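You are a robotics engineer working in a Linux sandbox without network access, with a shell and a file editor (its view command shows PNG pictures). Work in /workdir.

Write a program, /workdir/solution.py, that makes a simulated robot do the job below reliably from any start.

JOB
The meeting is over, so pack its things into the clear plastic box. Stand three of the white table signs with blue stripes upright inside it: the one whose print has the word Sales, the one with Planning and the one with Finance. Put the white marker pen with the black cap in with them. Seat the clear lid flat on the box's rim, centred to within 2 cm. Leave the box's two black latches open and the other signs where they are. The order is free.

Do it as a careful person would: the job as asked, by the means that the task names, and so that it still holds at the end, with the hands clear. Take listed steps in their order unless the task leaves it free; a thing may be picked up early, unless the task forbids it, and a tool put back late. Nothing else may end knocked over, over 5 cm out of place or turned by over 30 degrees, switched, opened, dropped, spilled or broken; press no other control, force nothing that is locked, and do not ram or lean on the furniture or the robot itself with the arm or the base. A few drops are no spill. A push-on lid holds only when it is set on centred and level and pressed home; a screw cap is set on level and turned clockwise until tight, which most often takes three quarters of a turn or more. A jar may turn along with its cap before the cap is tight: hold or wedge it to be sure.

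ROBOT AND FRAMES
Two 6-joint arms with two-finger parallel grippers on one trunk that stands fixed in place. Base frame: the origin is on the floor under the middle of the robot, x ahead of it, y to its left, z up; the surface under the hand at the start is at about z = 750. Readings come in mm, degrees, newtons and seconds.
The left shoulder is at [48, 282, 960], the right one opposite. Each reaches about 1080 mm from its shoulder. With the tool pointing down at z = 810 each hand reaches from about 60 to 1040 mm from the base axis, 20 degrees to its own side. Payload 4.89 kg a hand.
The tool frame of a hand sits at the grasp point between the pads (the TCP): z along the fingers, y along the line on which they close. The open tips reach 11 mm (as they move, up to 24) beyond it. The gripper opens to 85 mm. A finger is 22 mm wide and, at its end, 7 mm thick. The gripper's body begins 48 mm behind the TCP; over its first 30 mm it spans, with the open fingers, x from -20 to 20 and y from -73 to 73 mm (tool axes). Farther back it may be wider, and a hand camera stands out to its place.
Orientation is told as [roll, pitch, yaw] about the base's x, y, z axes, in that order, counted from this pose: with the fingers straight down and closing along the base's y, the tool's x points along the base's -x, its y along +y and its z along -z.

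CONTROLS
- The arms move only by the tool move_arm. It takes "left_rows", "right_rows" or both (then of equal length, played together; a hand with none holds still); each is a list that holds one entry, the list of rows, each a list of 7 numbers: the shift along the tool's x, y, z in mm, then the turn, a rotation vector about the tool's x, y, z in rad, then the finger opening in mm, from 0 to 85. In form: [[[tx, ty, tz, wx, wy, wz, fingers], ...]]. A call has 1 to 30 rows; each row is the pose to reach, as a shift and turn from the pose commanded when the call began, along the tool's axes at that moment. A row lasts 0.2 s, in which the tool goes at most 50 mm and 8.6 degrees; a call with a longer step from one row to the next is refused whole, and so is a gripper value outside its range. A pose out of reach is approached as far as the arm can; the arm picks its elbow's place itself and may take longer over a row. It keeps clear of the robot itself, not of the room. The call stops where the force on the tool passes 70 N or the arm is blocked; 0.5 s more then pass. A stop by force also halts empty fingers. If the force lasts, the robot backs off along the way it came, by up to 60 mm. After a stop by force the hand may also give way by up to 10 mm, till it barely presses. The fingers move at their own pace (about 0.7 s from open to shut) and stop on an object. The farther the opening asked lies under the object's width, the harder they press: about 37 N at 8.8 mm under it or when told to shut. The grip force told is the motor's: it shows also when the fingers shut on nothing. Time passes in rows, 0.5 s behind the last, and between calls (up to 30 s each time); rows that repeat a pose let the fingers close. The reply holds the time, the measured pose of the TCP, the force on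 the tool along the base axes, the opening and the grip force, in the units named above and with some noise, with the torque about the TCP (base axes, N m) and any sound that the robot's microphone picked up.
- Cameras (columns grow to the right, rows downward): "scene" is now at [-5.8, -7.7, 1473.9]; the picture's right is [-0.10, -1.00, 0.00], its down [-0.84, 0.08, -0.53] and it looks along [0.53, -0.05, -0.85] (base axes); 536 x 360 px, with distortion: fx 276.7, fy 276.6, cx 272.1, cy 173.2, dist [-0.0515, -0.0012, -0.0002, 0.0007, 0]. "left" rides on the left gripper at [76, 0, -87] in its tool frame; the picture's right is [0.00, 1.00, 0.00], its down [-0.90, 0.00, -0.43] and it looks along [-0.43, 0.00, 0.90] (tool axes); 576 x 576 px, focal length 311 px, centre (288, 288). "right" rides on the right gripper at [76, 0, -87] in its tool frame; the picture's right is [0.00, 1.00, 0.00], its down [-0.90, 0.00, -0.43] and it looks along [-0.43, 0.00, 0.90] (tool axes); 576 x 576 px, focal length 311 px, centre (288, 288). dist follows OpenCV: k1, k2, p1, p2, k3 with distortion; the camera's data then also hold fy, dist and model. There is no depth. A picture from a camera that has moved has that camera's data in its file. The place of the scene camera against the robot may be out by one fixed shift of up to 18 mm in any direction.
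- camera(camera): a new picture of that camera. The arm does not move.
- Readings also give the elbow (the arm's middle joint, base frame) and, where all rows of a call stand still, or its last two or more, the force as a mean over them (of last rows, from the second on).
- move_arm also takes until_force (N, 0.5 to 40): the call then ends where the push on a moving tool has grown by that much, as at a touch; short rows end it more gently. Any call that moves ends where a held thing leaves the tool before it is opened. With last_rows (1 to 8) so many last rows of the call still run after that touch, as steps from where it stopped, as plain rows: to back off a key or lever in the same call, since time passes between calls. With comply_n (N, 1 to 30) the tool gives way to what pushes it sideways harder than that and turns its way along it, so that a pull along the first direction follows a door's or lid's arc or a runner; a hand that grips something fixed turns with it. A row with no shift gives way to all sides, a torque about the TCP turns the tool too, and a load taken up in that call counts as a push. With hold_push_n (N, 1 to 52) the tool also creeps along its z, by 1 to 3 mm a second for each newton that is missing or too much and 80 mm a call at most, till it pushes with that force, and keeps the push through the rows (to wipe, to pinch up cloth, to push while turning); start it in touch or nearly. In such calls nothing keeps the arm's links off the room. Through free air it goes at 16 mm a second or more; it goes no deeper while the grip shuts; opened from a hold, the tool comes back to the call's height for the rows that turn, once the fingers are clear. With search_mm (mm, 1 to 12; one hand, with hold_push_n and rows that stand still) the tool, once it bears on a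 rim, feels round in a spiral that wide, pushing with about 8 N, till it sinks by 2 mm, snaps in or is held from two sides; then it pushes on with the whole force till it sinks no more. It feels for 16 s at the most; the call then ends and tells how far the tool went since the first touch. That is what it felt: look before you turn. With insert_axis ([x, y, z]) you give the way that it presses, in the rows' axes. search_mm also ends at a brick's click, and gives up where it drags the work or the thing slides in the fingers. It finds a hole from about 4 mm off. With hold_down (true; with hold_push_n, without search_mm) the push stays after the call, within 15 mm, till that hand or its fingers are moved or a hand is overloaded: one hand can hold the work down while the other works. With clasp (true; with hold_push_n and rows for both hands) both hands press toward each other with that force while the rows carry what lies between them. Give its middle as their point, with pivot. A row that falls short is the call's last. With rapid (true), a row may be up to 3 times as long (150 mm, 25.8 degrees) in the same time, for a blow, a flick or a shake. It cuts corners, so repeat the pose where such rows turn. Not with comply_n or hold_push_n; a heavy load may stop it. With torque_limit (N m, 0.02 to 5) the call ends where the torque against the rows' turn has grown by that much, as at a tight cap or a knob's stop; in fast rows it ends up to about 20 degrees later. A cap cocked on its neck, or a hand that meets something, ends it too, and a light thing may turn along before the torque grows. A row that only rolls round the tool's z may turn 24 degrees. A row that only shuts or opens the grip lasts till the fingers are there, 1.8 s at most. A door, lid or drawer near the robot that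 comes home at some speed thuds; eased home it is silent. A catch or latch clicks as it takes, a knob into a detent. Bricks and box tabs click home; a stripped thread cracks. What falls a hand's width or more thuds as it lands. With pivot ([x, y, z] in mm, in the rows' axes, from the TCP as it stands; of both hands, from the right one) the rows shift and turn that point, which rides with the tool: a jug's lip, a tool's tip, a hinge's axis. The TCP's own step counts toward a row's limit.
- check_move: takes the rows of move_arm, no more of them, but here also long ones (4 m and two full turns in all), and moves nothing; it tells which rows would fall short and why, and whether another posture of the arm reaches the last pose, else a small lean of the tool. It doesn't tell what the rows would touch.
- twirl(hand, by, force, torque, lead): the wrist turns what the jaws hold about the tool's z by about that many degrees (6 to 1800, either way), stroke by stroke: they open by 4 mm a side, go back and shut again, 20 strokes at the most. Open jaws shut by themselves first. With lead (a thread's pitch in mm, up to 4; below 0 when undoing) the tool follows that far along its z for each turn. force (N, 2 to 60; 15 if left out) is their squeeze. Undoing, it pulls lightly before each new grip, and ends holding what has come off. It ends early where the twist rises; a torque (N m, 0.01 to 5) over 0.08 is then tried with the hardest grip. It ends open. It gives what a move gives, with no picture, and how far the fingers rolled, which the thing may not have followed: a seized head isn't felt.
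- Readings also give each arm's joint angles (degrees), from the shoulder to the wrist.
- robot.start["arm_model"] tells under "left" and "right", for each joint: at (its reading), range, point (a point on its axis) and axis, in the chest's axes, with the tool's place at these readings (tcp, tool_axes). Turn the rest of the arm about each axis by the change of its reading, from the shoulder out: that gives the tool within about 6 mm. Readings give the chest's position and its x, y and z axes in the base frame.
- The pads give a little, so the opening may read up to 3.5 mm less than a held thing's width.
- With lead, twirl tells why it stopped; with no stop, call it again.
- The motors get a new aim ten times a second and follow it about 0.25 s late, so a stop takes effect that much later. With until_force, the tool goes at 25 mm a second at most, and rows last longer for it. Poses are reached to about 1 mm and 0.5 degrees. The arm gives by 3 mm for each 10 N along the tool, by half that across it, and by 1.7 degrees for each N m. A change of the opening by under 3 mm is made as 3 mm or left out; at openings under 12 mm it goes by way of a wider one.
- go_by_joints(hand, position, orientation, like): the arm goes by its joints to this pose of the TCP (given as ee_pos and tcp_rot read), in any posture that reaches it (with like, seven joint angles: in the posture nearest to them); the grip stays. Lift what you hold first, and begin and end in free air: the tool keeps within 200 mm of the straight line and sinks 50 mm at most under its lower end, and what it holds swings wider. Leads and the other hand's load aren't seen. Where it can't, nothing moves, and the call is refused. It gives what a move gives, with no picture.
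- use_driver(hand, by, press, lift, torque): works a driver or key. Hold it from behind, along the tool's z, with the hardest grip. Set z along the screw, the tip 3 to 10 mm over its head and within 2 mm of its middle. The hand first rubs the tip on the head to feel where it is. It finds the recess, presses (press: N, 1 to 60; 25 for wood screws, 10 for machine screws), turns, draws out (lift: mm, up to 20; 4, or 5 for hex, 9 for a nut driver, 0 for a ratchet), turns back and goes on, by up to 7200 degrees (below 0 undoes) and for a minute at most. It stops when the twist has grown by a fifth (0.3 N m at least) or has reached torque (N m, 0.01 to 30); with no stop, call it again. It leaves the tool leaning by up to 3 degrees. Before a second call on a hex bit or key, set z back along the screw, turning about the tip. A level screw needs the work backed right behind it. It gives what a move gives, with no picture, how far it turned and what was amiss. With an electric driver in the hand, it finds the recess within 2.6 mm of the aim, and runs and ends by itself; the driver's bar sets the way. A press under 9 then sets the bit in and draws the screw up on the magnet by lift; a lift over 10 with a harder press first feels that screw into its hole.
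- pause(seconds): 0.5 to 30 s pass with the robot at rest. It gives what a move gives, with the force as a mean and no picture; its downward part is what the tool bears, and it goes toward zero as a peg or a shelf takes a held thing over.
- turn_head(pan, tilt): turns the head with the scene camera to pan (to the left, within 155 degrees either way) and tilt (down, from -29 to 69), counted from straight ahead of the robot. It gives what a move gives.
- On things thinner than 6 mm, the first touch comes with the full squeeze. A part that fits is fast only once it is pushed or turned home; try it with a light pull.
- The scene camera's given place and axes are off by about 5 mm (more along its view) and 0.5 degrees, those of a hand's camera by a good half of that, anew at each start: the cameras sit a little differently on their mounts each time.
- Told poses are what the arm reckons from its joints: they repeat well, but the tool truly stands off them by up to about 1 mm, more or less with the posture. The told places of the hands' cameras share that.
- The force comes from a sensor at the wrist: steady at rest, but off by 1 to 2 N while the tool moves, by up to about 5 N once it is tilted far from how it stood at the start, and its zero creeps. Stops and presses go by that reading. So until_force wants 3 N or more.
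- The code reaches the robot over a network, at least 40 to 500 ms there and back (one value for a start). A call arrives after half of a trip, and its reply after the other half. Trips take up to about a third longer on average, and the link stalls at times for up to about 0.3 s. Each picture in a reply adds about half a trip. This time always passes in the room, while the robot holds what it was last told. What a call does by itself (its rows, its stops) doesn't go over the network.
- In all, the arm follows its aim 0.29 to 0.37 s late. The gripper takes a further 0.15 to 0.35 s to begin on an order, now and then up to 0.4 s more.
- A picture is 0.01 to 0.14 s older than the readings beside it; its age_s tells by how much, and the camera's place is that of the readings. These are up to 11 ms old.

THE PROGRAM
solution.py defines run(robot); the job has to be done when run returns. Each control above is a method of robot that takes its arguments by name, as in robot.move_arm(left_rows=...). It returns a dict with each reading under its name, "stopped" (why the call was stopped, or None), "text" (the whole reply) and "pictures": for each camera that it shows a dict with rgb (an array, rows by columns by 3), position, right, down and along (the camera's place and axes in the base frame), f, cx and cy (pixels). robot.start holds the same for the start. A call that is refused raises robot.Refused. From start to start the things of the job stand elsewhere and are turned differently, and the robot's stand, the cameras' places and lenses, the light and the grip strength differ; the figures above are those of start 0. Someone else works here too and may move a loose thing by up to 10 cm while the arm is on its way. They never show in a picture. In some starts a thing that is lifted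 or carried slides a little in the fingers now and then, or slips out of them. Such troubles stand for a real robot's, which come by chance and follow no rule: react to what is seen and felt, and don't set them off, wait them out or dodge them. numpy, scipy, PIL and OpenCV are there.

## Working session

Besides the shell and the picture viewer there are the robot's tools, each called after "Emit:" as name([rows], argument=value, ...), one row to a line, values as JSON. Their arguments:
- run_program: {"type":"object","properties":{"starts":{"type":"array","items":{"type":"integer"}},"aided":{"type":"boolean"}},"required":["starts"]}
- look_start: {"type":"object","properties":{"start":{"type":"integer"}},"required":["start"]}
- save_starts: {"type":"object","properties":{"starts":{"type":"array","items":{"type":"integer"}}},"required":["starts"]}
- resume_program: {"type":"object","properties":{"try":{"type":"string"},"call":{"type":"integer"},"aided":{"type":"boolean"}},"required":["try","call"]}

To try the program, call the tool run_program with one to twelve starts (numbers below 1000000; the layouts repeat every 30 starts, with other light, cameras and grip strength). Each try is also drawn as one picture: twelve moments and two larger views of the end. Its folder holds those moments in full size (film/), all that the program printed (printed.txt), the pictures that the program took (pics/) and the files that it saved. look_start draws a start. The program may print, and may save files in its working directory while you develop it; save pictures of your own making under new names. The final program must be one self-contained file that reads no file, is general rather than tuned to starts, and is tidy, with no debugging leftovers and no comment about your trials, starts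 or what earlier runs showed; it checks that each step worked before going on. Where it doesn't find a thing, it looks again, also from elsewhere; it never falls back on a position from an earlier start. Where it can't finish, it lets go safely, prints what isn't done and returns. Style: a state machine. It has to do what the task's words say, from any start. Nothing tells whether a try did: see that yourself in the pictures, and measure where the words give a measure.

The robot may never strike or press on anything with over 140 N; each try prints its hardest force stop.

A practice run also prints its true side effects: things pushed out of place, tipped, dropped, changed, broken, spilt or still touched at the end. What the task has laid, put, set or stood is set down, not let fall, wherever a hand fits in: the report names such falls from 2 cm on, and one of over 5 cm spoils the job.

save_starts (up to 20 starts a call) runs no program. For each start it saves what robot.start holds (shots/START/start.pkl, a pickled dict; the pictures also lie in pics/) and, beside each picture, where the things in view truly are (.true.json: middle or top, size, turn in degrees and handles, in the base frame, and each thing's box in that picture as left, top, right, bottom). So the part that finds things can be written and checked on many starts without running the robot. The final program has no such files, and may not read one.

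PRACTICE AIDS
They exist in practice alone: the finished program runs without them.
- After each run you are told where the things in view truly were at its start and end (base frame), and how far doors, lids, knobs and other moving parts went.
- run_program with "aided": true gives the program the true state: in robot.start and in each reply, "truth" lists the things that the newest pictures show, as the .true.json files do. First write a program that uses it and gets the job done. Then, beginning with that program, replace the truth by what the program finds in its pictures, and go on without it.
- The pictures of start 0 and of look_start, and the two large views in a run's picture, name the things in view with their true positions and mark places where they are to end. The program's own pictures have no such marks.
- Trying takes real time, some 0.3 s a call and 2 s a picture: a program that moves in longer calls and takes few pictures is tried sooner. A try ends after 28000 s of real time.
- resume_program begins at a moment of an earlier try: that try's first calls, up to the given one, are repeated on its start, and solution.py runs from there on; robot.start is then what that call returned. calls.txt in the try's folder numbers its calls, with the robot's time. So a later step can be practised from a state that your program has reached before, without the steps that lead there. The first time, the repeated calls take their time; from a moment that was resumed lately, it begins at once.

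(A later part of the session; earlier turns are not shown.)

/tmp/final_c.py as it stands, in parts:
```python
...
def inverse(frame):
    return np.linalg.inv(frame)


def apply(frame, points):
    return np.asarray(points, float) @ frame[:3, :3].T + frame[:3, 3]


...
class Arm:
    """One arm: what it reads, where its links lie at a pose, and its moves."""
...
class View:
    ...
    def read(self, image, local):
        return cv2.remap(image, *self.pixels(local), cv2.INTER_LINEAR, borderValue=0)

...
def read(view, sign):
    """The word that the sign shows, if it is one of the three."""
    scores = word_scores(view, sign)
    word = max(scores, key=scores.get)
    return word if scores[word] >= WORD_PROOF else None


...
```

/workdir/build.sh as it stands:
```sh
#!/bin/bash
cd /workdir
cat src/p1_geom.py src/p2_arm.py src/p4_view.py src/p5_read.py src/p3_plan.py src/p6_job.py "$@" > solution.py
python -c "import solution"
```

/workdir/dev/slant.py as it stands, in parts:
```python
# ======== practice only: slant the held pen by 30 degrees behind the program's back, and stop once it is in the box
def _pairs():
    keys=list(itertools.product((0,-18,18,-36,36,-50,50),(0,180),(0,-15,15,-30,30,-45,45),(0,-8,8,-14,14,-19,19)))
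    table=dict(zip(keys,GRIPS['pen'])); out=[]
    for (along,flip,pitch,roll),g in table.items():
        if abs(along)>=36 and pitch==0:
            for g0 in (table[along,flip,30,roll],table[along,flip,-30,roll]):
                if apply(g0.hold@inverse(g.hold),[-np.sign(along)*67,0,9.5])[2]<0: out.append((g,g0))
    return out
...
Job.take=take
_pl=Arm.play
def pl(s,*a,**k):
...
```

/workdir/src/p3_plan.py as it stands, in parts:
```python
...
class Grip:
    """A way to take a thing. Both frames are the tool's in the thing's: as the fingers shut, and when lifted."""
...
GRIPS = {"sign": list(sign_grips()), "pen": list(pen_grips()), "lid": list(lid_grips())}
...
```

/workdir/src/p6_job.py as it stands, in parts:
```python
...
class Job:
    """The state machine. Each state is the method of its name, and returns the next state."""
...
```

```bash
cd /workdir && for d in runs/064_*; do echo == $d; grep -v "sight #" $d/log.txt | sed -n '/PLAN/,$p' | grep " at \|PLAN\|PRINT\|INSPECT pen" | cut -c1-130 | head -14; done; ./build.sh
```

```text
== runs/064_start17
#58-58 t130 cpu0.3 PLAN pen ('left', [554.0, 528.0, 775.0, 0.0, -0.0, -2.0], '', 'box', '(570 111 754 h-179 l0.0)', 2) ->APPROACH
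    at [554.0, 529.0, 1016.0, -0.0, 0.0, -2.0] [([508.0, 530.0, 1002.0], 90), ([569.0, 221.0, 822.0], 0)]
    at [544.0, 529.0, 1018.0, -0.0, -30.0, -1.0] [([511.0, 530.0, 983.0], 60), ([569.0, 221.0, 822.0], 0)]
PRINT Setback in CARRY: there is no free way for the pen
    at [544.0, 529.0, 1049.0, -0.0, -30.0, -1.0] [([511.0, 530.0, 1013.0], 60), ([569.0, 221.0, 822.0], 0)]
    at [515.0, 550.0, 1018.0, -0.0, -30.0, 0.0] [([482.0, 549.0, 982.0], 60), ([569.0, 221.0, 822.0], 0)]
    at [516.0, 550.0, 788.0, 0.0, -29.0, 0.0] [([477.0, 550.0, 769.0], 80), ([569.0, 221.0, 822.0], 0)]
    at [515.0, 550.0, 777.0, 0.0, -29.0, 0.0] [([476.0, 549.0, 763.0], 86), ([569.0, 221.0, 822.0], 0)]
#88-91 t200 cpu0.6 INSPECT pen (485 549 750 h-1 l0.0) doubt=0 lost=0 done=0 err [0.9, -0.2, -0.5] yaw-1.3 truetilt 90 
#91-91 t200 cpu0.3 PLAN pen ('left', [521.0, 548.0, 775.0, 0.0, -0.0, -1.0], '', 'box', '(570 111 754 h-179 l0.0)', 2) ->APPROACH
    at [521.0, 549.0, 1016.0, -0.0, -0.0, -1.0] [([475.0, 549.0, 1002.0], 90), ([569.0, 221.0, 822.0], 0)]
    at [510.0, 549.0, 1018.0, -0.0, -30.0, -1.0] [([478.0, 550.0, 983.0], 60), ([569.0, 221.0, 822.0], 0)]
PRINT Setback in CARRY: there is no free way for the pen
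    at [511.0, 549.0, 1049.0, -0.0, -30.0, -1.0] [([478.0, 550.0, 1013.0], 60), ([569.0, 221.0, 822.0], 0)]
== runs/064_start2
#58-58 t112 cpu0.2 PLAN pen ('left', [518.0, 488.0, 781.0, 19.0, 0.0, 180.0], '', 'box', '(607 348 754 h-179 l0.0)', 4) ->APPROACH
    at [483.0, 489.0, 1037.0, 19.0, 0.0, 180.0] [([523.0, 482.0, 1017.0], 90), ([609.0, 238.0, 822.0], 0)]
    at [497.0, 490.0, 1038.0, 22.0, -28.0, 170.0] [([522.0, 478.0, 1003.0], 118), ([609.0, 238.0, 822.0], 0)]
PRINT Setback in CARRY: there is no free way for the pen
    at [497.0, 490.0, 1068.0, 22.0, -28.0, 170.0] [([522.0, 478.0, 1033.0], 118), ([609.0, 238.0, 822.0], 0)]
    at [458.0, 505.0, 1040.0, 1.0, -30.0, 179.0] [([483.0, 505.0, 1002.0], 120), ([609.0, 238.0, 822.0], 0)]
    at [458.0, 506.0, 795.0, 1.0, -29.0, 179.0] [([489.0, 505.0, 774.0], 101), ([609.0, 238.0, 822.0], 0)]
    at [458.0, 506.0, 777.0, 1.0, -30.0, 179.0] [([490.0, 505.0, 763.0], 93), ([609.0, 238.0, 822.0], 0)]
#90-93 t179 cpu0.7 INSPECT pen (497 503 750 h-1 l0.0) doubt=0 lost=0 done=0 err [-1.5, -1.5, 0.5] yaw-0.2 truetilt 90 
#93-93 t179 cpu0.3 PLAN pen ('left', [461.0, 504.0, 775.0, 0.0, -0.0, 179.0], '', 'box', '(611 128 754 h-179 l0.0)', 2) ->APPROACH
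    at [461.0, 503.0, 1016.0, -0.0, 0.0, 179.0] [([490.0, 502.0, 1001.0], 90), ([609.0, 238.0, 822.0], 0)]
    at [471.0, 502.0, 1018.0, -0.0, -30.0, 179.0] [([489.0, 502.0, 991.0], 120), ([609.0, 238.0, 822.0], 0)]
PRINT Setback in CARRY: there is no free way for the pen
    at [471.0, 502.0, 1048.0, -0.0, -30.0, 179.0] [([488.0, 502.0, 1019.0], 123), ([609.0, 238.0, 822.0], 0)]
```

```bash
cd /workdir && python - <<'E'
s=open('/workdir/dev/slant.py').read()
a=s.index('def _pairs'); b=s.index('_pl=Arm.play')
s=s[:a]+'''def _grips():
    keys=list(itertools.product((0,-18,18,-36,36,-50,50),(0,180),(0,-15,15,-30,30,-45,45),(0,-8,8,-14,14,-19,19)))
    table=dict(zip(keys,GRIPS['pen']))
    for (along,flip,pitch,roll),g in table.items():
        if abs(along)>=36 and abs(pitch)==30:
            g0=table[along,flip,0,roll]
            if apply(g0.hold@inverse(g.hold),[-np.sign(along)*67,0,9.5])[2]<0: yield Grip(g.cost,g.opening,g.reach,g0.hold,sag=g.sag)
GRIPS['pen']=list(_grips())
_take=Job.take
def take(s):
    p=s.transfer
    if s.subject is s.pen: p.exit=[np.r_[w[:3],p.grasp[3:]] for w in p.exit]+p.exit[-1:]
    return _take(s)
Job.take=take
'''+s[b:]
open('/workdir/dev/slant.py','w').write(s)
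E
./build.sh dev/trace.py dev/slant.py
```

```text
(no output)
```

Emit:
run_program(starts=[17,2], aided=true)

```text
start 17: the program ran to its end; ended at 205 s after 90 calls; force stops 0; side effects: none; picture: runs/065_start17/film.png
truly, at the start (base frame, mm): table sign middle [761.0, -230.0, 804.0], turned -67.0 degrees; storage box top [569.0, 221.0, 754.0], turned -89.0 degrees; table sign middle [466.0, -586.0, 804.0], turned 112.0 degrees; table sign middle [362.0, 171.0, 804.0], turned 82.0 degrees; marker pen middle [508.0, 530.0, 759.0], turned -90.0 degrees; clear box lid middle [426.0, -252.0, 758.0], turned 8.0 degrees; rim of the clear storage box top [569.0, 221.0, 881.0], turned -89.0 degrees; left latch of the clear box middle [567.0, 429.0, 860.0], turned to 158.0 degrees (shut 0.0, open 158.0); right latch of the clear box middle [571.0, 13.0, 860.0], turned to 158.0 degrees (shut 0.0, open 158.0); clear storage box middle [569.0, 221.0, 822.0], turned -89.0 degrees; earbud case lid middle [795.0, -462.0, 937.0], turned to -0.0 degrees (shut 0.0, open 100.0); power bank middle [846.0, -391.0, 917.0], turned -133.0 degrees; earbud case middle [795.0, -462.0, 916.0], turned -70.0 degrees; canister flap middle [906.0, -441.0, 1032.0], turned to -0.0 degrees (shut 0.0, open 130.0); yellow canister lid middle [905.0, -442.0, 1020.0], turned -123.0 degrees; wipes canister middle [905.0, -442.0, 963.0], turned -123.0 degrees
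truly, at the end (base frame, mm): table sign middle [761.0, -230.0, 804.0], turned -67.0 degrees; storage box top [569.0, 221.0, 754.0], turned -89.0 degrees; table sign middle [466.0, -586.0, 804.0], turned 112.0 degrees; table sign middle [362.0, 171.0, 804.0], turned 82.0 degrees; marker pen middle [561.0, 108.0, 764.0], turned -89.0 degrees; clear box lid middle [426.0, -252.0, 758.0], turned 8.0 degrees; rim of the clear storage box top [569.0, 221.0, 881.0], turned -89.0 degrees; left latch of the clear box middle [567.0, 429.0, 860.0], turned to 158.0 degrees (shut 0.0, open 158.0)
truly, parts that move: left latch of the clear box turns from 0 (shut) to 158 (open) degrees: 158 at the start, 158 to 158 on the way, 158 at the end; right latch of the clear box turns from 0 (shut) to 158 (open) degrees: 158 at the start, 158 to 158 on the way, 158 at the end; earbud case lid turns from 0 (shut) to 100 (open) degrees: -0 at the start, -0 to -0 on the way, -0 at the end; canister flap turns from 0 (shut) to 130 (open) degrees: -0 at the start, -0 to -0 on the way, -0 at the end; right cable flap turns from 0 (shut) to 100 (open) degrees: -0 at the start, -0 to -0 on the way, -0 at the end; drawer key turns from 0 (shut) to 90 (open) degrees: 90 at the start, 90 to 90 on the way, 90 at the end
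Not done: the Sales sign is not standing in the box; the Planning sign is not standing in the box; the Finance sign is not standing in the box; the lid is not seated on the box.

start 2: the program ran to its end; ended at 286 s after 157 calls; force stops 0; side effects: none; picture: runs/065_start2/film.png
truly, at the start (base frame, mm): table sign middle [793.0, -499.0, 804.0], turned -102.0 degrees; storage box top [609.0, 238.0, 754.0], turned -89.0 degrees; table sign middle [537.0, -593.0, 804.0], turned 141.0 degrees; table sign middle [356.0, 124.0, 804.0], turned -99.0 degrees; marker pen middle [558.0, 480.0, 759.0], turned -90.0 degrees; clear box lid middle [514.0, -241.0, 758.0], turned 8.0 degrees; rim of the clear storage box top [609.0, 238.0, 881.0], turned -89.0 degrees; right latch of the clear box middle [614.0, 30.0, 860.0], turned to 158.0 degrees (shut 0.0, open 158.0); clear storage box middle [609.0, 238.0, 822.0], turned -89.0 degrees; left latch of the clear box middle [604.0, 446.0, 860.0], turned to 158.0 degrees (shut 0.0, open 158.0)
truly, at the end (base frame, mm): table sign middle [793.0, -499.0, 804.0], turned -102.0 degrees; storage box top [609.0, 238.0, 754.0], turned -89.0 degrees; table sign middle [537.0, -593.0, 804.0], turned 141.0 degrees; table sign middle [356.0, 124.0, 804.0], turned -99.0 degrees; marker pen middle [620.0, 126.0, 763.0], turned 92.0 degrees; clear box lid middle [514.0, -241.0, 758.0], turned 8.0 degrees; rim of the clear storage box top [609.0, 238.0, 881.0], turned -89.0 degrees; left latch of the clear box middle [604.0, 446.0, 860.0], turned to 158.0 degrees (shut 0.0, open 158.0)
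truly, parts that move: right latch of the clear box turns from 0 (shut) to 158 (open) degrees: 158 at the start, 158 to 158 on the way, 158 at the end; left latch of the clear box turns from 0 (shut) to 158 (open) degrees: 158 at the start, 158 to 158 on the way, 158 at the end; earbud case lid turns from 0 (shut) to 100 (open) degrees: -0 at the start, -0 to -0 on the way, -0 at the end; canister flap turns from 0 (shut) to 130 (open) degrees: -0 at the start, -0 to -0 on the way, -0 at the end; drawer key turns from 0 (shut) to 90 (open) degrees: 90 at the start, 90 to 90 on the way, 90 at the end; right cable flap turns from 0 (shut) to 100 (open) degrees: -0 at the start, -0 to -0 on the way, -0 at the end
Setback in TAKE: the pen slipped out of the fingers
Setback in TAKE: the pen slipped out of the fingers
Not done: the Sales sign is not standing in the box; the Planning sign is not standing in the box; the Finance sign is not standing in the box; the lid is not seated on the box.
```

```bash
cd /workdir && for d in runs/065_*; do echo == $d; grep -v "sight #" $d/log.txt | sed -n '/PLAN/,$p' | grep " at \|PLAN\|PRINT\|INSPECT pen" | cut -c1-130 | head -10; done; ./build.sh
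```

```text
== runs/065_start17
#58-58 t131 cpu0.3 PLAN pen ('left', [564.0, 528.0, 778.0, 0.0, 30.0, -1.0], '', 'box', '(570 111 754 h-179 l0.0)', 2) ->APPROACH
    at [553.0, 529.0, 1016.0, 0.0, -0.0, -1.0] [([514.0, 529.0, 973.0], 59), ([569.0, 221.0, 822.0], 0)]
    at [607.0, 116.0, 1015.0, -18.0, -0.0, 1.0] [([568.0, 102.0, 974.0], 61), ([569.0, 221.0, 822.0], 0)]
    at [607.0, 116.0, 790.0, -18.0, 0.0, 1.0] [([561.0, 107.0, 767.0], 86), ([569.0, 221.0, 822.0], 0)]
    at [607.0, 116.0, 784.0, -18.0, 0.0, 1.0] [([561.0, 108.0, 764.0], 89), ([569.0, 221.0, 822.0], 0)]
#85-88 t199 cpu0.8 INSPECT pen (572 108 754 h0 l0.0) doubt=0 lost=0 done=1 err [1.8, 0.4, -0.5] yaw-0.5 truetilt 90 
PRINT Not done: the Sales sign is not standing in the box; the Planning sign is not standing in the box; the Finance sign is not s
== runs/065_start2
#58-58 t108 cpu0.4 PLAN pen ('left', [518.0, 486.0, 782.0, 16.0, 29.0, 189.0], '', 'box', '(612 129 754 h-179 l0.0)', 4) ->APPROAC
PRINT Setback in TAKE: the pen slipped out of the fingers
#88-91 t165 cpu0.9 INSPECT pen (571 510 750 h-3 l0.0) doubt=0 lost=0 done=0 err [-0.7, -1.0, -0.5] yaw-0.8 truetilt 90 
#91-91 t165 cpu0.4 PLAN pen ('left', [525.0, 512.0, 778.0, 0.0, 30.0, 177.0], '', 'box', '(611 128 754 h-179 l0.0)', 4) ->APPROACH
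PRINT Setback in TAKE: the pen slipped out of the fingers
#120-123 t218 cpu0.8 INSPECT pen (525 523 750 h-13 l0.0) doubt=0 lost=0 done=0 err [-0.7, -0.8, -0.5] yaw-1.8 truetilt 90 
#123-123 t218 cpu0.4 PLAN pen ('left', [480.0, 533.0, 778.0, 0.0, 30.0, 167.0], '', 'box', '(611 128 754 h-179 l0.0)', 2) ->APPROA
    at [488.0, 532.0, 1016.0, 0.0, 0.0, 167.0] [([511.0, 527.0, 982.0], 120), ([609.0, 238.0, 822.0], 0)]
    at [567.0, 361.0, 1017.0, -9.0, 0.0, 84.0] [([570.0, 337.0, 984.0], 119), ([609.0, 238.0, 822.0], 0)]
    at [646.0, 134.0, 1016.0, -18.0, 0.0, 1.0] [([623.0, 123.0, 984.0], 118), ([609.0, 238.0, 822.0], 0)]
```

```bash
cd /workdir && ./build.sh && cp solution.py /tmp/final_d.py && rm -rf /tmp/src_final_d && cp -r src /tmp/src_final_d && md5sum solution.py && diff /tmp/final_c.py solution.py | grep '^>' ; OMP_NUM_THREADS=1 ./py /tmp/h1.py none 2
```

```text
0d7446ba5399b8397f7df07ef89adc48  solution.py
>     sag: float = 0.0    # extra carrying height, since a thing held off its middle may swing down in the pads
>             yield Grip(cost + abs(roll) / 2.2, 34.0, edge @ turn("x", roll) @ pads, edge @ pads, sag=abs(along) / 3)
>             yield Grip(cost + max(roll / 2.2, -roll), 30.0, reach, edge @ pads, by_foot=True, sag=abs(along) / 3)
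>         yield Grip(abs(along) / 9 + abs(pitch) / 7 + abs(roll) / 2.5, 34.0, tool, tool, sag=abs(along) + 20)
>         rises = np.array([CARRY_HEIGHT + grip.sag - goal[2, 3] for _, goal, _ in options])
>     def carries(self, arm, thing, grip, start, goal, setting):
>         top = moved(setting, z=CARRY_HEIGHT + grip.sag - goal[2, 3])
>         return self.routes(arm, start, top, HELD_WIDTH[thing.kind], thing, grip.hold)
>                     if next(self.carries(arm, thing, plan.grip, plan.exit[-1], goal, setting), None):
>         rise = max(CARRY_HEIGHT + plan.grip.sag - thing.lowest, 45)
>                 for way in self.planner.carries(arm, thing, plan.grip, arm.aim, goal, setting)
>         """Lower the thing until it rests, let go and draw back. A pen that has swung down is pressed level."""
>             arm.feel(moved(plan.setting, z=9), 10 if thing is self.pen else 4)
failed 0 of 60
```

Emit:
run_program(starts=[164,165,166,167,168,170,171,172,173,174,182,237])

```text
start 164: the program ran to its end; ended at 435 s after 214 calls; force stops 0; side effects: none; picture: runs/066_start164/film.png
truly, at the start (base frame, mm): table sign middle [752.0, -350.0, 804.0], turned 99.0 degrees; storage box top [569.0, 121.0, 754.0], turned -89.0 degrees; table sign middle [441.0, -711.0, 804.0], turned 27.0 degrees; table sign middle [309.0, 146.0, 804.0], turned 62.0 degrees; marker pen middle [508.0, 430.0, 759.0], turned -90.0 degrees; clear box lid middle [410.0, -387.0, 758.0], turned 8.0 degrees; rim of the clear storage box top [569.0, 121.0, 881.0], turned -89.0 degrees; clear storage box middle [569.0, 121.0, 822.0], turned -89.0 degrees; left latch of the clear box middle [567.0, 329.0, 860.0], turned to 158.0 degrees (shut 0.0, open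 158.0); right latch of the clear box middle [571.0, -87.0, 860.0], turned to 158.0 degrees (shut 0.0, open 158.0); earbud case lid middle [795.0, -562.0, 937.0], turned to -0.0 degrees (shut 0.0, open 100.0); power bank middle [846.0, -491.0, 917.0], turned -133.0 degrees; earbud case middle [795.0, -562.0, 916.0], turned -70.0 degrees; canister flap middle [906.0, -541.0, 1032.0], turned to -0.0 degrees (shut 0.0, open 130.0); yellow canister lid middle [905.0, -542.0, 1020.0], turned -123.0 degrees; wipes canister middle [905.0, -542.0, 963.0], turned -123.0 degrees
truly, at the end (base frame, mm): table sign middle [562.0, 156.0, 808.0], turned 90.0 degrees; storage box top [562.0, 122.0, 754.0], turned -90.0 degrees; table sign middle [498.0, 158.0, 808.0], turned 90.0 degrees; table sign middle [626.0, 158.0, 808.0], turned 90.0 degrees; marker pen middle [552.0, 29.0, 764.0], turned -90.0 degrees; clear box lid middle [563.0, 122.0, 889.0], turned 90.0 degrees; rim of the clear storage box top [562.0, 122.0, 881.0], turned -90.0 degrees; left latch of the clear box middle [561.0, 330.0, 860.0], turned to 158.0 degrees (shut 0.0, open 158.0); table sign middle [650.0, 600.0, 804.0], turned -76.0 degrees; earbud case lid middle [795.0, -562.0, 937.0], turned to -0.0 degrees (shut 0.0, open 100.0)
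truly, parts that move: left latch of the clear box turns from 0 (shut) to 158 (open) degrees: 158 at the start, 158 to 158 on the way, 158 at the end; right latch of the clear box turns from 0 (shut) to 158 (open) degrees: 158 at the start, 158 to 158 on the way, 158 at the end; earbud case lid turns from 0 (shut) to 100 (open) degrees: -0 at the start, -0 to -0 on the way, -0 at the end; canister flap turns from 0 (shut) to 130 (open) degrees: -0 at the start, -0 to -0 on the way, -0 at the end; right cable flap turns from 0 (shut) to 100 (open) degrees: -0 at the start, -0 to -0 on the way, -0 at the end; right pedestal top drawer slides from 0 (shut) to 360 (open) mm: 0 at the start, 0 to 0 on the way, 0 at the end
All is packed and the lid is seated.

start 165: the program ran to its end; ended at 447 s after 218 calls; force stops 0; side effects: none; picture: runs/066_start165/film.png
truly, at the start (base frame, mm): table sign middle [761.0, -280.0, 804.0], turned -67.0 degrees; storage box top [562.0, 183.0, 754.0], turned -96.0 degrees; table sign middle [629.0, -634.0, 804.0], turned -171.0 degrees; table sign middle [314.0, 101.0, 804.0], turned -89.0 degrees; marker pen middle [508.0, 480.0, 759.0], turned -90.0 degrees; clear box lid middle [466.0, -230.0, 758.0], turned 8.0 degrees; rim of the clear storage box top [562.0, 183.0, 881.0], turned -96.0 degrees; right latch of the clear box middle [542.0, -24.0, 860.0], turned to 158.0 degrees (shut 0.0, open 158.0); left latch of the clear box middle [582.0, 390.0, 860.0], turned to 158.0 degrees (shut 0.0, open 158.0); clear storage box middle [562.0, 183.0, 822.0], turned -96.0 degrees
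truly, at the end (base frame, mm): table sign middle [558.0, 217.0, 808.0], turned -96.0 degrees; storage box top [554.0, 183.0, 754.0], turned -96.0 degrees; table sign middle [622.0, 211.0, 808.0], turned -96.0 degrees; table sign middle [495.0, 226.0, 808.0], turned -96.0 degrees; marker pen middle [533.0, 70.0, 764.0], turned -96.0 degrees; clear box lid middle [555.0, 182.0, 889.0], turned -96.0 degrees; rim of the clear storage box top [554.0, 183.0, 881.0], turned -96.0 degrees; left latch of the clear box middle [575.0, 390.0, 860.0], turned to 158.0 degrees (shut 0.0, open 158.0); table sign middle [650.0, 650.0, 804.0], turned -76.0 degrees; earbud case lid middle [796.0, -511.0, 937.0], turned to -0.0 degrees (shut 0.0, open 100.0)
truly, parts that move: right latch of the clear box turns from 0 (shut) to 158 (open) degrees: 158 at the start, 158 to 158 on the way, 158 at the end; left latch of the clear box turns from 0 (shut) to 158 (open) degrees: 158 at the start, 158 to 158 on the way, 158 at the end; earbud case lid turns from 0 (shut) to 100 (open) degrees: -0 at the start, -0 to -0 on the way, -0 at the end; canister flap turns from 0 (shut) to 130 (open) degrees: -0 at the start, -0 to -0 on the way, -0 at the end; right cable flap turns from 0 (shut) to 100 (open) degrees: -0 at the start, -0 to -0 on the way, -0 at the end; right pedestal top drawer slides from 0 (shut) to 360 (open) mm: 0 at the start, 0 to 0 on the way, 0 at the end; drawer key turns from 0 (shut) to 90 (open) degrees: 90 at the start, 90 to 90 on the way, 90 at the end
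All is packed and the lid is seated.

start 166: the program ran to its end; ended at 428 s after 213 calls; force stops 0; side effects: none; picture: runs/066_start166/film.png
truly, at the start (base frame, mm): table sign middle [713.0, -364.0, 804.0], turned 86.0 degrees; storage box top [614.0, 192.0, 754.0], turned -96.0 degrees; table sign middle [429.0, -608.0, 804.0], turned 134.0 degrees; table sign middle [351.0, 100.0, 804.0], turned -94.0 degrees; marker pen middle [508.0, 480.0, 759.0], turned -90.0 degrees; clear box lid middle [410.0, -267.0, 758.0], turned 8.0 degrees; rim of the clear storage box top [614.0, 192.0, 881.0], turned -96.0 degrees; clear storage box middle [614.0, 192.0, 822.0], turned -96.0 degrees; right latch of the clear box middle [591.0, -15.0, 860.0], turned to 158.0 degrees (shut 0.0, open 158.0); left latch of the clear box middle [637.0, 399.0, 860.0], turned to 158.0 degrees (shut 0.0, open 158.0)
truly, at the end (base frame, mm): table sign middle [609.0, 214.0, 808.0], turned 83.0 degrees; storage box top [606.0, 194.0, 754.0], turned -97.0 degrees; table sign middle [548.0, 238.0, 808.0], turned 83.0 degrees; table sign middle [674.0, 220.0, 808.0], turned -97.0 degrees; marker pen middle [583.0, 80.0, 764.0], turned 83.0 degrees; clear box lid middle [607.0, 195.0, 889.0], turned 83.0 degrees; rim of the clear storage box top [606.0, 194.0, 881.0], turned -97.0 degrees; left latch of the clear box middle [631.0, 401.0, 860.0], turned to 158.0 degrees (shut 0.0, open 158.0)
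truly, parts that move: right latch of the clear box turns from 0 (shut) to 158 (open) degrees: 158 at the start, 158 to 158 on the way, 158 at the end; left latch of the clear box turns from 0 (shut) to 158 (open) degrees: 158 at the start, 158 to 158 on the way, 158 at the end; earbud case lid turns from 0 (shut) to 100 (open) degrees: -0 at the start, -0 to -0 on the way, -0 at the end; canister flap turns from 0 (shut) to 130 (open) degrees: -0 at the start, -0 to -0 on the way, -0 at the end; drawer key turns from 0 (shut) to 90 (open) degrees: 90 at the start, 90 to 90 on the way, 90 at the end; right cable flap turns from 0 (shut) to 100 (open) degrees: -0 at the start, -0 to -0 on the way, -0 at the end; right pedestal top drawer slides from 0 (shut) to 360 (open) mm: 0 at the start, 0 to 0 on the way, 0 at the end
All is packed and the lid is seated.

start 167: the program ran to its end; ended at 433 s after 217 calls; force stops 0; side effects: none; picture: runs/066_start167/film.png
truly, at the start (base frame, mm): table sign middle [761.0, -230.0, 804.0], turned -67.0 degrees; storage box top [569.0, 221.0, 754.0], turned -89.0 degrees; table sign middle [466.0, -586.0, 804.0], turned 112.0 degrees; table sign middle [362.0, 171.0, 804.0], turned 82.0 degrees; marker pen middle [508.0, 530.0, 759.0], turned -90.0 degrees; clear box lid middle [426.0, -252.0, 758.0], turned 8.0 degrees; rim of the clear storage box top [569.0, 221.0, 881.0], turned -89.0 degrees; clear storage box middle [569.0, 221.0, 822.0], turned -89.0 degrees; left latch of the clear box middle [567.0, 429.0, 860.0], turned to 158.0 degrees (shut 0.0, open 158.0); right latch of the clear box middle [571.0, 13.0, 860.0], turned to 158.0 degrees (shut 0.0, open 158.0)
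truly, at the end (base frame, mm): table sign middle [559.0, 189.0, 808.0], turned -89.0 degrees; storage box top [560.0, 223.0, 754.0], turned -90.0 degrees; table sign middle [496.0, 188.0, 808.0], turned 90.0 degrees; table sign middle [624.0, 188.0, 808.0], turned 90.0 degrees; marker pen middle [550.0, 335.0, 764.0], turned 90.0 degrees; clear box lid middle [562.0, 223.0, 889.0], turned 90.0 degrees; rim of the clear storage box top [560.0, 223.0, 881.0], turned -90.0 degrees; left latch of the clear box middle [559.0, 431.0, 860.0], turned to 158.0 degrees (shut 0.0, open 158.0)
truly, parts that move: left latch of the clear box turns from 0 (shut) to 158 (open) degrees: 158 at the start, 158 to 158 on the way, 158 at the end; right latch of the clear box turns from 0 (shut) to 158 (open) degrees: 158 at the start, 158 to 158 on the way, 158 at the end; earbud case lid turns from 0 (shut) to 100 (open) degrees: -0 at the start, -0 to -0 on the way, -0 at the end; canister flap turns from 0 (shut) to 130 (open) degrees: -0 at the start, -0 to -0 on the way, -0 at the end; right cable flap turns from 0 (shut) to 100 (open) degrees: -0 at the start, -0 to -0 on the way, -0 at the end; drawer key turns from 0 (shut) to 90 (open) degrees: 90 at the start, 90 to 90 on the way, 90 at the end; right pedestal top drawer slides from 0 (shut) to 360 (open) mm: 0 at the start, 0 to 0 on the way, 0 at the end
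All is packed and the lid is seated.

start 168: the program ran to its end; ended at 416 s after 214 calls; force stops 0; side effects: none; picture: runs/066_start168/film.png
truly, at the start (base frame, mm): table sign middle [833.0, -122.0, 804.0], turned 104.0 degrees; storage box top [619.0, 121.0, 754.0], turned -89.0 degrees; table sign middle [355.0, -654.0, 804.0], turned 88.0 degrees; table sign middle [364.0, 234.0, 804.0], turned 95.0 degrees; marker pen middle [558.0, 430.0, 759.0], turned -90.0 degrees; clear box lid middle [508.0, -287.0, 758.0], turned 8.0 degrees; rim of the clear storage box top [619.0, 121.0, 881.0], turned -89.0 degrees; left latch of the clear box middle [617.0, 329.0, 860.0], turned to 158.0 degrees (shut 0.0, open 158.0); right latch of the clear box middle [621.0, -87.0, 860.0], turned to 158.0 degrees (shut 0.0, open 158.0); clear storage box middle [619.0, 121.0, 822.0], turned -89.0 degrees
truly, at the end (base frame, mm): table sign middle [614.0, 157.0, 808.0], turned 90.0 degrees; storage box top [613.0, 122.0, 754.0], turned -90.0 degrees; table sign middle [549.0, 157.0, 808.0], turned 90.0 degrees; table sign middle [678.0, 158.0, 808.0], turned 90.0 degrees; marker pen middle [604.0, 13.0, 764.0], turned -90.0 degrees; clear box lid middle [614.0, 123.0, 889.0], turned -90.0 degrees; rim of the clear storage box top [613.0, 122.0, 881.0], turned -90.0 degrees; left latch of the clear box middle [612.0, 330.0, 860.0], turned to 158.0 degrees (shut 0.0, open 158.0)
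truly, parts that move: left latch of the clear box turns from 0 (shut) to 158 (open) degrees: 158 at the start, 158 to 158 on the way, 158 at the end; right latch of the clear box turns from 0 (shut) to 158 (open) degrees: 158 at the start, 158 to 158 on the way, 158 at the end; earbud case lid turns from 0 (shut) to 100 (open) degrees: -0 at the start, -0 to -0 on the way, -0 at the end; canister flap turns from 0 (shut) to 130 (open) degrees: -0 at the start, -0 to -0 on the way, -0 at the end; right cable flap turns from 0 (shut) to 100 (open) degrees: -0 at the start, -0 to -0 on the way, -0 at the end; drawer key turns from 0 (shut) to 90 (open) degrees: 90 at the start, 90 to 90 on the way, 90 at the end; right pedestal top drawer slides from 0 (shut) to 360 (open) mm: 0 at the start, 0 to 0 on the way, 0 at the end
All is packed and the lid is seated.

start 170: the program ran to its end; ended at 485 s after 211 calls; force stops 0; side effects: none; picture: runs/066_start170/film.png
truly, at the start (base frame, mm): table sign middle [759.0, -375.0, 804.0], turned 91.0 degrees; storage box top [553.0, 90.0, 754.0], turned 2.0 degrees; table sign middle [461.0, -598.0, 804.0], turned -150.0 degrees; table sign middle [300.0, 130.0, 804.0], turned 92.0 degrees; marker pen middle [508.0, 430.0, 759.0], turned -90.0 degrees; clear box lid middle [468.0, -295.0, 758.0], turned 8.0 degrees; rim of the clear storage box top [553.0, 90.0, 881.0], turned 2.0 degrees; clear storage box middle [553.0, 90.0, 822.0], turned 2.0 degrees; left latch of the clear box middle [345.0, 81.0, 860.0], turned to 158.0 degrees (shut 0.0, open 158.0); right latch of the clear box middle [761.0, 99.0, 860.0], turned to 158.0 degrees (shut 0.0, open 158.0)
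truly, at the end (base frame, mm): table sign middle [583.0, 81.0, 808.0], turned -178.0 degrees; storage box top [552.0, 80.0, 754.0], turned 2.0 degrees; table sign middle [589.0, 17.0, 808.0], turned -178.0 degrees; table sign middle [586.0, 146.0, 808.0], turned 2.0 degrees; marker pen middle [435.0, 84.0, 764.0], turned 2.0 degrees; clear box lid middle [552.0, 82.0, 889.0], turned 2.0 degrees; rim of the clear storage box top [552.0, 80.0, 881.0], turned 2.0 degrees; table sign middle [650.0, 600.0, 804.0], turned -76.0 degrees; earbud case lid middle [795.0, -562.0, 937.0], turned to -0.0 degrees (shut 0.0, open 100.0)
truly, parts that move: left latch of the clear box turns from 0 (shut) to 158 (open) degrees: 158 at the start, 158 to 158 on the way, 158 at the end; right latch of the clear box turns from 0 (shut) to 158 (open) degrees: 158 at the start, 158 to 158 on the way, 158 at the end; earbud case lid turns from 0 (shut) to 100 (open) degrees: -0 at the start, -0 to -0 on the way, -0 at the end; canister flap turns from 0 (shut) to 130 (open) degrees: -0 at the start, -0 to -0 on the way, -0 at the end; right cable flap turns from 0 (shut) to 100 (open) degrees: -0 at the start, -0 to -0 on the way, -0 at the end; right pedestal top drawer slides from 0 (shut) to 360 (open) mm: 0 at the start, 0 to 0 on the way, 0 at the end; drawer key turns from 0 (shut) to 90 (open) degrees: 90 at the start, 90 to 90 on the way, 90 at the end
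All is packed and the lid is seated.

start 171: the program ran to its end; ended at 508 s after 209 calls; force stops 0; side effects: none; picture: runs/066_start171/film.png
truly, at the start (base frame, mm): table sign middle [806.0, -266.0, 804.0], turned 89.0 degrees; storage box top [549.0, 214.0, 754.0], turned -91.0 degrees; table sign middle [581.0, -584.0, 804.0], turned -124.0 degrees; table sign middle [334.0, 64.0, 804.0], turned 77.0 degrees; marker pen middle [508.0, 480.0, 759.0], turned -90.0 degrees; clear box lid middle [453.0, -279.0, 758.0], turned 8.0 degrees; rim of the clear storage box top [549.0, 214.0, 881.0], turned -91.0 degrees; clear storage box middle [549.0, 214.0, 822.0], turned -91.0 degrees; right latch of the clear box middle [545.0, 6.0, 860.0], turned to 158.0 degrees (shut 0.0, open 158.0); left latch of the clear box middle [553.0, 422.0, 860.0], turned to 158.0 degrees (shut 0.0, open 158.0)
truly, at the end (base frame, mm): table sign middle [844.0, -266.0, 809.0], turned 89.0 degrees; storage box top [549.0, 214.0, 754.0], turned -91.0 degrees; table sign middle [552.0, 248.0, 808.0], turned -91.0 degrees; table sign middle [487.0, 250.0, 808.0], turned 89.0 degrees; marker pen middle [541.0, 109.0, 763.0], turned -91.0 degrees; clear box lid middle [453.0, -279.0, 758.0], turned 8.0 degrees; rim of the clear storage box top [549.0, 214.0, 881.0], turned -91.0 degrees; left latch of the clear box middle [553.0, 422.0, 860.0], turned to 158.0 degrees (shut 0.0, open 158.0); table sign middle [650.0, 650.0, 804.0], turned -76.0 degrees
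truly, parts that move: right latch of the clear box turns from 0 (shut) to 158 (open) degrees: 158 at the start, 158 to 158 on the way, 158 at the end; left latch of the clear box turns from 0 (shut) to 158 (open) degrees: 158 at the start, 158 to 158 on the way, 158 at the end; earbud case lid turns from 0 (shut) to 100 (open) degrees: -0 at the start, -0 to -0 on the way, -0 at the end; canister flap turns from 0 (shut) to 130 (open) degrees: -0 at the start, -0 to -0 on the way, -0 at the end; right cable flap turns from 0 (shut) to 100 (open) degrees: -0 at the start, -0 to -0 on the way, -0 at the end; power bank button slides from 0 (shut) to 1 (open) mm: -0 at the start, -0 to -0 on the way, -0 at the end; right pedestal top drawer slides from 0 (shut) to 360 (open) mm: 0 at the start, 0 to 0 on the way, 0 at the end
Setback in TAKE: the fingers did not close on the Sales
Not done: the Sales sign is not standing in the box; the lid is not seated on the box.

start 172: the program ran to its end; ended at 604 s after 284 calls; force stops 0; side effects: none; picture: runs/066_start172/film.png
truly, at the start (base frame, mm): table sign middle [741.0, -247.0, 804.0], turned -101.0 degrees; storage box top [652.0, 120.0, 754.0], turned -99.0 degrees; table sign middle [474.0, -672.0, 804.0], turned -1.0 degrees; table sign middle [429.0, 181.0, 804.0], turned 91.0 degrees; marker pen middle [508.0, 480.0, 759.0], turned -90.0 degrees; clear box lid middle [461.0, -405.0, 758.0], turned 8.0 degrees; rim of the clear storage box top [652.0, 120.0, 881.0], turned -99.0 degrees; right latch of the clear box middle [620.0, -86.0, 860.0], turned to 158.0 degrees (shut 0.0, open 158.0); clear storage box middle [652.0, 120.0, 822.0], turned -99.0 degrees; earbud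 case lid middle [795.0, -512.0, 937.0], turned to -0.0 degrees (shut 0.0, open 100.0); left latch of the clear box middle [684.0, 325.0, 860.0], turned to 158.0 degrees (shut 0.0, open 158.0); power bank middle [846.0, -441.0, 917.0], turned -133.0 degrees
truly, at the end (base frame, mm): table sign middle [652.0, 155.0, 808.0], turned -100.0 degrees; table sign middle [588.0, 166.0, 808.0], turned 81.0 degrees; table sign middle [715.0, 147.0, 808.0], turned 80.0 degrees; marker pen middle [618.0, 14.0, 764.0], turned -99.0 degrees; clear box lid middle [646.0, 122.0, 889.0], turned 81.0 degrees; rim of the clear storage box top [645.0, 122.0, 881.0], turned -99.0 degrees; table sign middle [650.0, 650.0, 804.0], turned -76.0 degrees
truly, parts that move: right latch of the clear box turns from 0 (shut) to 158 (open) degrees: 158 at the start, 158 to 158 on the way, 158 at the end; earbud case lid turns from 0 (shut) to 100 (open) degrees: -0 at the start, -0 to -0 on the way, -0 at the end; left latch of the clear box turns from 0 (shut) to 158 (open) degrees: 158 at the start, 158 to 158 on the way, 158 at the end; canister flap turns from 0 (shut) to 130 (open) degrees: -0 at the start, -0 to -0 on the way, -0 at the end; right cable flap turns from 0 (shut) to 100 (open) degrees: -0 at the start, -0 to -0 on the way, -0 at the end; right pedestal top drawer slides from 0 (shut) to 360 (open) mm: 0 at the start, 0 to 0 on the way, 0 at the end; power bank button slides from 0 (shut) to 1 (open) mm: -0 at the start, -0 to -0 on the way, -0 at the end
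Setback in CARRY: the lid slipped out of the fingers
Setback in TAKE: the lid slipped out of the fingers
All is packed and the lid is seated.

start 173: the program ran to its end; ended at 433 s after 217 calls; force stops 0; side effects: none; picture: runs/066_start173/film.png
truly, at the start (base frame, mm): table sign middle [775.0, -291.0, 804.0], turned 87.0 degrees; storage box top [694.0, 263.0, 754.0], turned 87.0 degrees; table sign middle [554.0, -504.0, 804.0], turned -154.0 degrees; table sign middle [371.0, 99.0, 804.0], turned -79.0 degrees; marker pen middle [558.0, 530.0, 759.0], turned -90.0 degrees; clear box lid middle [508.0, -210.0, 758.0], turned 8.0 degrees; rim of the clear storage box top [694.0, 263.0, 881.0], turned 87.0 degrees; left latch of the clear box middle [681.0, 55.0, 860.0], turned to 158.0 degrees (shut 0.0, open 158.0); clear storage box middle [694.0, 263.0, 822.0], turned 87.0 degrees
truly, at the end (base frame, mm): table sign middle [689.0, 295.0, 808.0], turned 87.0 degrees; storage box top [687.0, 262.0, 754.0], turned 86.0 degrees; table sign middle [625.0, 285.0, 808.0], turned -94.0 degrees; table sign middle [753.0, 294.0, 808.0], turned -93.0 degrees; marker pen middle [691.0, 153.0, 764.0], turned -94.0 degrees; clear box lid middle [688.0, 262.0, 889.0], turned 86.0 degrees; rim of the clear storage box top [687.0, 262.0, 881.0], turned 86.0 degrees; right latch of the clear box middle [700.0, 470.0, 860.0], turned to 158.0 degrees (shut 0.0, open 158.0)
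truly, parts that move: left latch of the clear box turns from 0 (shut) to 158 (open) degrees: 158 at the start, 158 to 158 on the way, 158 at the end; right latch of the clear box turns from 0 (shut) to 158 (open) degrees: 158 at the start, 158 to 158 on the way, 158 at the end; earbud case lid turns from 0 (shut) to 100 (open) degrees: -0 at the start, -0 to -0 on the way, -0 at the end; canister flap turns from 0 (shut) to 130 (open) degrees: -0 at the start, -0 to -0 on the way, -0 at the end; right cable flap turns from 0 (shut) to 100 (open) degrees: -0 at the start, -0 to -0 on the way, -0 at the end; right pedestal top drawer slides from 0 (shut) to 360 (open) mm: 0 at the start, 0 to 0 on the way, 0 at the end; drawer key turns from 0 (shut) to 90 (open) degrees: 90 at the start, 90 to 90 on the way, 90 at the end
All is packed and the lid is seated.

start 174: the program ran to its end; ended at 526 s after 219 calls; force stops 0; side effects: none; picture: runs/066_start174/film.png
truly, at the start (base frame, mm): table sign middle [831.0, -166.0, 804.0], turned 91.0 degrees; storage box top [619.0, 221.0, 754.0], turned -89.0 degrees; table sign middle [386.0, -506.0, 804.0], turned 144.0 degrees; table sign middle [366.0, 103.0, 804.0], turned -126.0 degrees; marker pen middle [558.0, 530.0, 759.0], turned -90.0 degrees; clear box lid middle [535.0, -192.0, 758.0], turned 8.0 degrees; rim of the clear storage box top [619.0, 221.0, 881.0], turned -89.0 degrees; clear storage box middle [619.0, 221.0, 822.0], turned -89.0 degrees; left latch of the clear box middle [617.0, 430.0, 860.0], turned to 158.0 degrees (shut 0.0, open 158.0); right latch of the clear box middle [621.0, 13.0, 860.0], turned to 158.0 degrees (shut 0.0, open 158.0)
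truly, at the end (base frame, mm): table sign middle [549.0, 256.0, 808.0], turned 90.0 degrees; storage box top [612.0, 222.0, 754.0], turned -90.0 degrees; table sign middle [676.0, 258.0, 808.0], turned 90.0 degrees; table sign middle [612.0, 258.0, 808.0], turned -90.0 degrees; marker pen middle [603.0, 109.0, 764.0], turned -89.0 degrees; clear box lid middle [614.0, 223.0, 889.0], turned -90.0 degrees; rim of the clear storage box top [612.0, 222.0, 881.0], turned -90.0 degrees; left latch of the clear box middle [611.0, 430.0, 860.0], turned to 158.0 degrees (shut 0.0, open 158.0)
truly, parts that move: left latch of the clear box turns from 0 (shut) to 158 (open) degrees: 158 at the start, 158 to 158 on the way, 158 at the end; right latch of the clear box turns from 0 (shut) to 158 (open) degrees: 158 at the start, 158 to 158 on the way, 158 at the end; earbud case lid turns from 0 (shut) to 100 (open) degrees: -0 at the start, -0 to -0 on the way, -0 at the end; canister flap turns from 0 (shut) to 130 (open) degrees: -0 at the start, -0 to -0 on the way, -0 at the end; right cable flap turns from 0 (shut) to 100 (open) degrees: -0 at the start, -0 to -0 on the way, -0 at the end; drawer key turns from 0 (shut) to 90 (open) degrees: 90 at the start, 90 to 90 on the way, 90 at the end; right pedestal top drawer slides from 0 (shut) to 360 (open) mm: 0 at the start, 0 to 0 on the way, 0 at the end
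All is packed and the lid is seated.

start 182: the program ran to its end; ended at 450 s after 219 calls; force stops 0; side effects: none; picture: runs/066_start182/film.png
truly, at the start (base frame, mm): table sign middle [793.0, -499.0, 804.0], turned -102.0 degrees; storage box top [609.0, 238.0, 754.0], turned -89.0 degrees; table sign middle [537.0, -593.0, 804.0], turned 141.0 degrees; table sign middle [356.0, 124.0, 804.0], turned -99.0 degrees; marker pen middle [558.0, 480.0, 759.0], turned -90.0 degrees; clear box lid middle [514.0, -241.0, 758.0], turned 8.0 degrees; rim of the clear storage box top [609.0, 238.0, 881.0], turned -89.0 degrees; left latch of the clear box middle [604.0, 446.0, 860.0], turned to 158.0 degrees (shut 0.0, open 158.0); clear storage box middle [609.0, 238.0, 822.0], turned -89.0 degrees; right latch of the clear box middle [614.0, 30.0, 860.0], turned to 158.0 degrees (shut 0.0, open 158.0); black marker pen cap middle [611.0, 480.0, 760.0], turned -90.0 degrees
truly, at the end (base frame, mm): table sign middle [601.0, 274.0, 808.0], turned -89.0 degrees; storage box top [602.0, 238.0, 754.0], turned -89.0 degrees; table sign middle [666.0, 258.0, 808.0], turned 91.0 degrees; table sign middle [538.0, 271.0, 808.0], turned -89.0 degrees; marker pen middle [594.0, 147.0, 764.0], turned -89.0 degrees; clear box lid middle [603.0, 239.0, 889.0], turned 91.0 degrees; rim of the clear storage box top [602.0, 238.0, 881.0], turned -89.0 degrees; left latch of the clear box middle [598.0, 446.0, 860.0], turned to 158.0 degrees (shut 0.0, open 158.0)
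truly, parts that move: left latch of the clear box turns from 0 (shut) to 158 (open) degrees: 158 at the start, 158 to 158 on the way, 158 at the end; right latch of the clear box turns from 0 (shut) to 158 (open) degrees: 158 at the start, 158 to 158 on the way, 158 at the end; earbud case lid turns from 0 (shut) to 100 (open) degrees: -0 at the start, -0 to -0 on the way, -0 at the end; canister flap turns from 0 (shut) to 130 (open) degrees: -0 at the start, -0 to -0 on the way, -0 at the end; drawer key turns from 0 (shut) to 90 (open) degrees: 90 at the start, 90 to 90 on the way, 90 at the end; right cable flap turns from 0 (shut) to 100 (open) degrees: -0 at the start, -0 to -0 on the way, -0 at the end; power bank button slides from 0 (shut) to 1 (open) mm: -0 at the start, -0 to -0 on the way, -0 at the end; right pedestal top drawer slides from 0 (shut) to 360 (open) mm: 0 at the start, 0 to 0 on the way, 0 at the end
All is packed and the lid is seated.

start 237: the program ran to its end; ended at 423 s after 216 calls; force stops 0; side effects: none; picture: runs/066_start237/film.png
truly, at the start (base frame, mm): table sign middle [724.0, -183.0, 804.0], turned 92.0 degrees; storage box top [648.0, 250.0, 754.0], turned 78.0 degrees; table sign middle [288.0, -524.0, 804.0], turned -98.0 degrees; table sign middle [324.0, 290.0, 804.0], turned 72.0 degrees; marker pen middle [508.0, 530.0, 759.0], turned -90.0 degrees; clear box lid middle [457.0, -225.0, 758.0], turned 8.0 degrees; rim of the clear storage box top [648.0, 250.0, 881.0], turned 78.0 degrees; left latch of the clear box middle [603.0, 47.0, 860.0], turned to 158.0 degrees (shut 0.0, open 158.0); power bank middle [846.0, -391.0, 917.0], turned -133.0 degrees; clear storage box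 middle [648.0, 250.0, 822.0], turned 78.0 degrees; right latch of the clear box middle [693.0, 453.0, 860.0], turned to 158.0 degrees (shut 0.0, open 158.0); earbud case lid middle [795.0, -462.0, 937.0], turned to -0.0 degrees (shut 0.0, open 100.0); earbud case middle [795.0, -462.0, 916.0], turned -70.0 degrees; canister flap middle [906.0, -441.0, 1032.0], turned to -0.0 degrees (shut 0.0, open 130.0); yellow canister lid middle [905.0, -442.0, 1020.0], turned -123.0 degrees
truly, at the end (base frame, mm): table sign middle [647.0, 272.0, 808.0], turned 77.0 degrees; storage box top [642.0, 252.0, 754.0], turned 77.0 degrees; table sign middle [711.0, 267.0, 808.0], turned -103.0 degrees; table sign middle [588.0, 300.0, 808.0], turned 77.0 degrees; marker pen middle [607.0, 149.0, 764.0], turned -103.0 degrees; clear box lid middle [642.0, 252.0, 889.0], turned 77.0 degrees; rim of the clear storage box top [642.0, 252.0, 881.0], turned 77.0 degrees; right latch of the clear box middle [688.0, 455.0, 860.0], turned to 158.0 degrees (shut 0.0, open 158.0)
truly, parts that move: left latch of the clear box turns from 0 (shut) to 158 (open) degrees: 158 at the start, 158 to 158 on the way, 158 at the end; right latch of the clear box turns from 0 (shut) to 158 (open) degrees: 158 at the start, 158 to 158 on the way, 158 at the end; earbud case lid turns from 0 (shut) to 100 (open) degrees: -0 at the start, -0 to -0 on the way, -0 at the end; canister flap turns from 0 (shut) to 130 (open) degrees: -0 at the start, -0 to -0 on the way, -0 at the end; right cable flap turns from 0 (shut) to 100 (open) degrees: -0 at the start, -0 to -0 on the way, -0 at the end; drawer key turns from 0 (shut) to 90 (open) degrees: 90 at the start, 90 to 90 on the way, 90 at the end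; right pedestal top drawer slides from 0 (shut) to 360 (open) mm: 0 at the start, 0 to 0 on the way, 0 at the end
All is packed and the lid is seated.
```

```bash
cd /workdir/runs/066_start171 && ls pics | grep png | tr '\n' ' ' | sed 's/.png//g'; echo; ls film; sed -n 84,125p calls.txt | tr '\n' ';'
```

```text
000_left 000_right 000_scene 006_left 010_left 014_left 017_left 021_left 028_right 032_right 036_right 039_right 043_right 050_left 054_left 060_right 064_right 070_left 074_left 079_left 094_left 104_left 107_left 110_left 117_right 131_right 134_right 137_right 141_right 144_right 147_right 151_right 155_right 158_right 161_right 165_right 168_right 171_right 175_right 178_right 181_right 193_right 204_left 207_left 210_left 214_left 224_left 232_left 236_left 241_right 244_right 
00_0s.png
01_26s.png
02_45s.png
03_90s.png
04_109s.png
05_148s.png
06_184s.png
07_231s.png
08_275s.png
09_364s.png
10_434s.png
11_508s.png
84 200.7 s move_arm;85 201.1 s camera;86 202.3 s check_move;87 205.9 s move_arm;88 206.3 s camera;89 208.2 s check_move;90 214.2 s move_arm;91 214.7 s check_move;92 219.3 s move_arm;93 219.7 s camera;94 221.5 s move_arm;95 221.9 s check_move;96 229.0 s move_arm;97 231.3 s move_arm;98 232.8 s move_arm;99 234.6 s move_arm;100 237.2 s move_arm;101 237.6 s check_move;102 240.7 s move_arm;103 241.6 s check_move;104 244.6 s move_arm;105 245.0 s camera;106 246.3 s check_move;107 249.3 s move_arm;108 249.7 s camera;109 250.9 s check_move;110 253.5 s move_arm;111 253.9 s camera;112 255.3 s check_move;113 258.8 s move_arm;114 259.2 s camera;115 260.2 s check_move;116 263.6 s move_arm;117 264.0 s camera;118 265.1 s check_move;119 269.1 s move_arm;120 269.5 s camera;121 270.5 s check_move;122 274.7 s move_arm;123 275.1 s camera;124 289.1 s check_move;125 293.7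 s move_arm;
```

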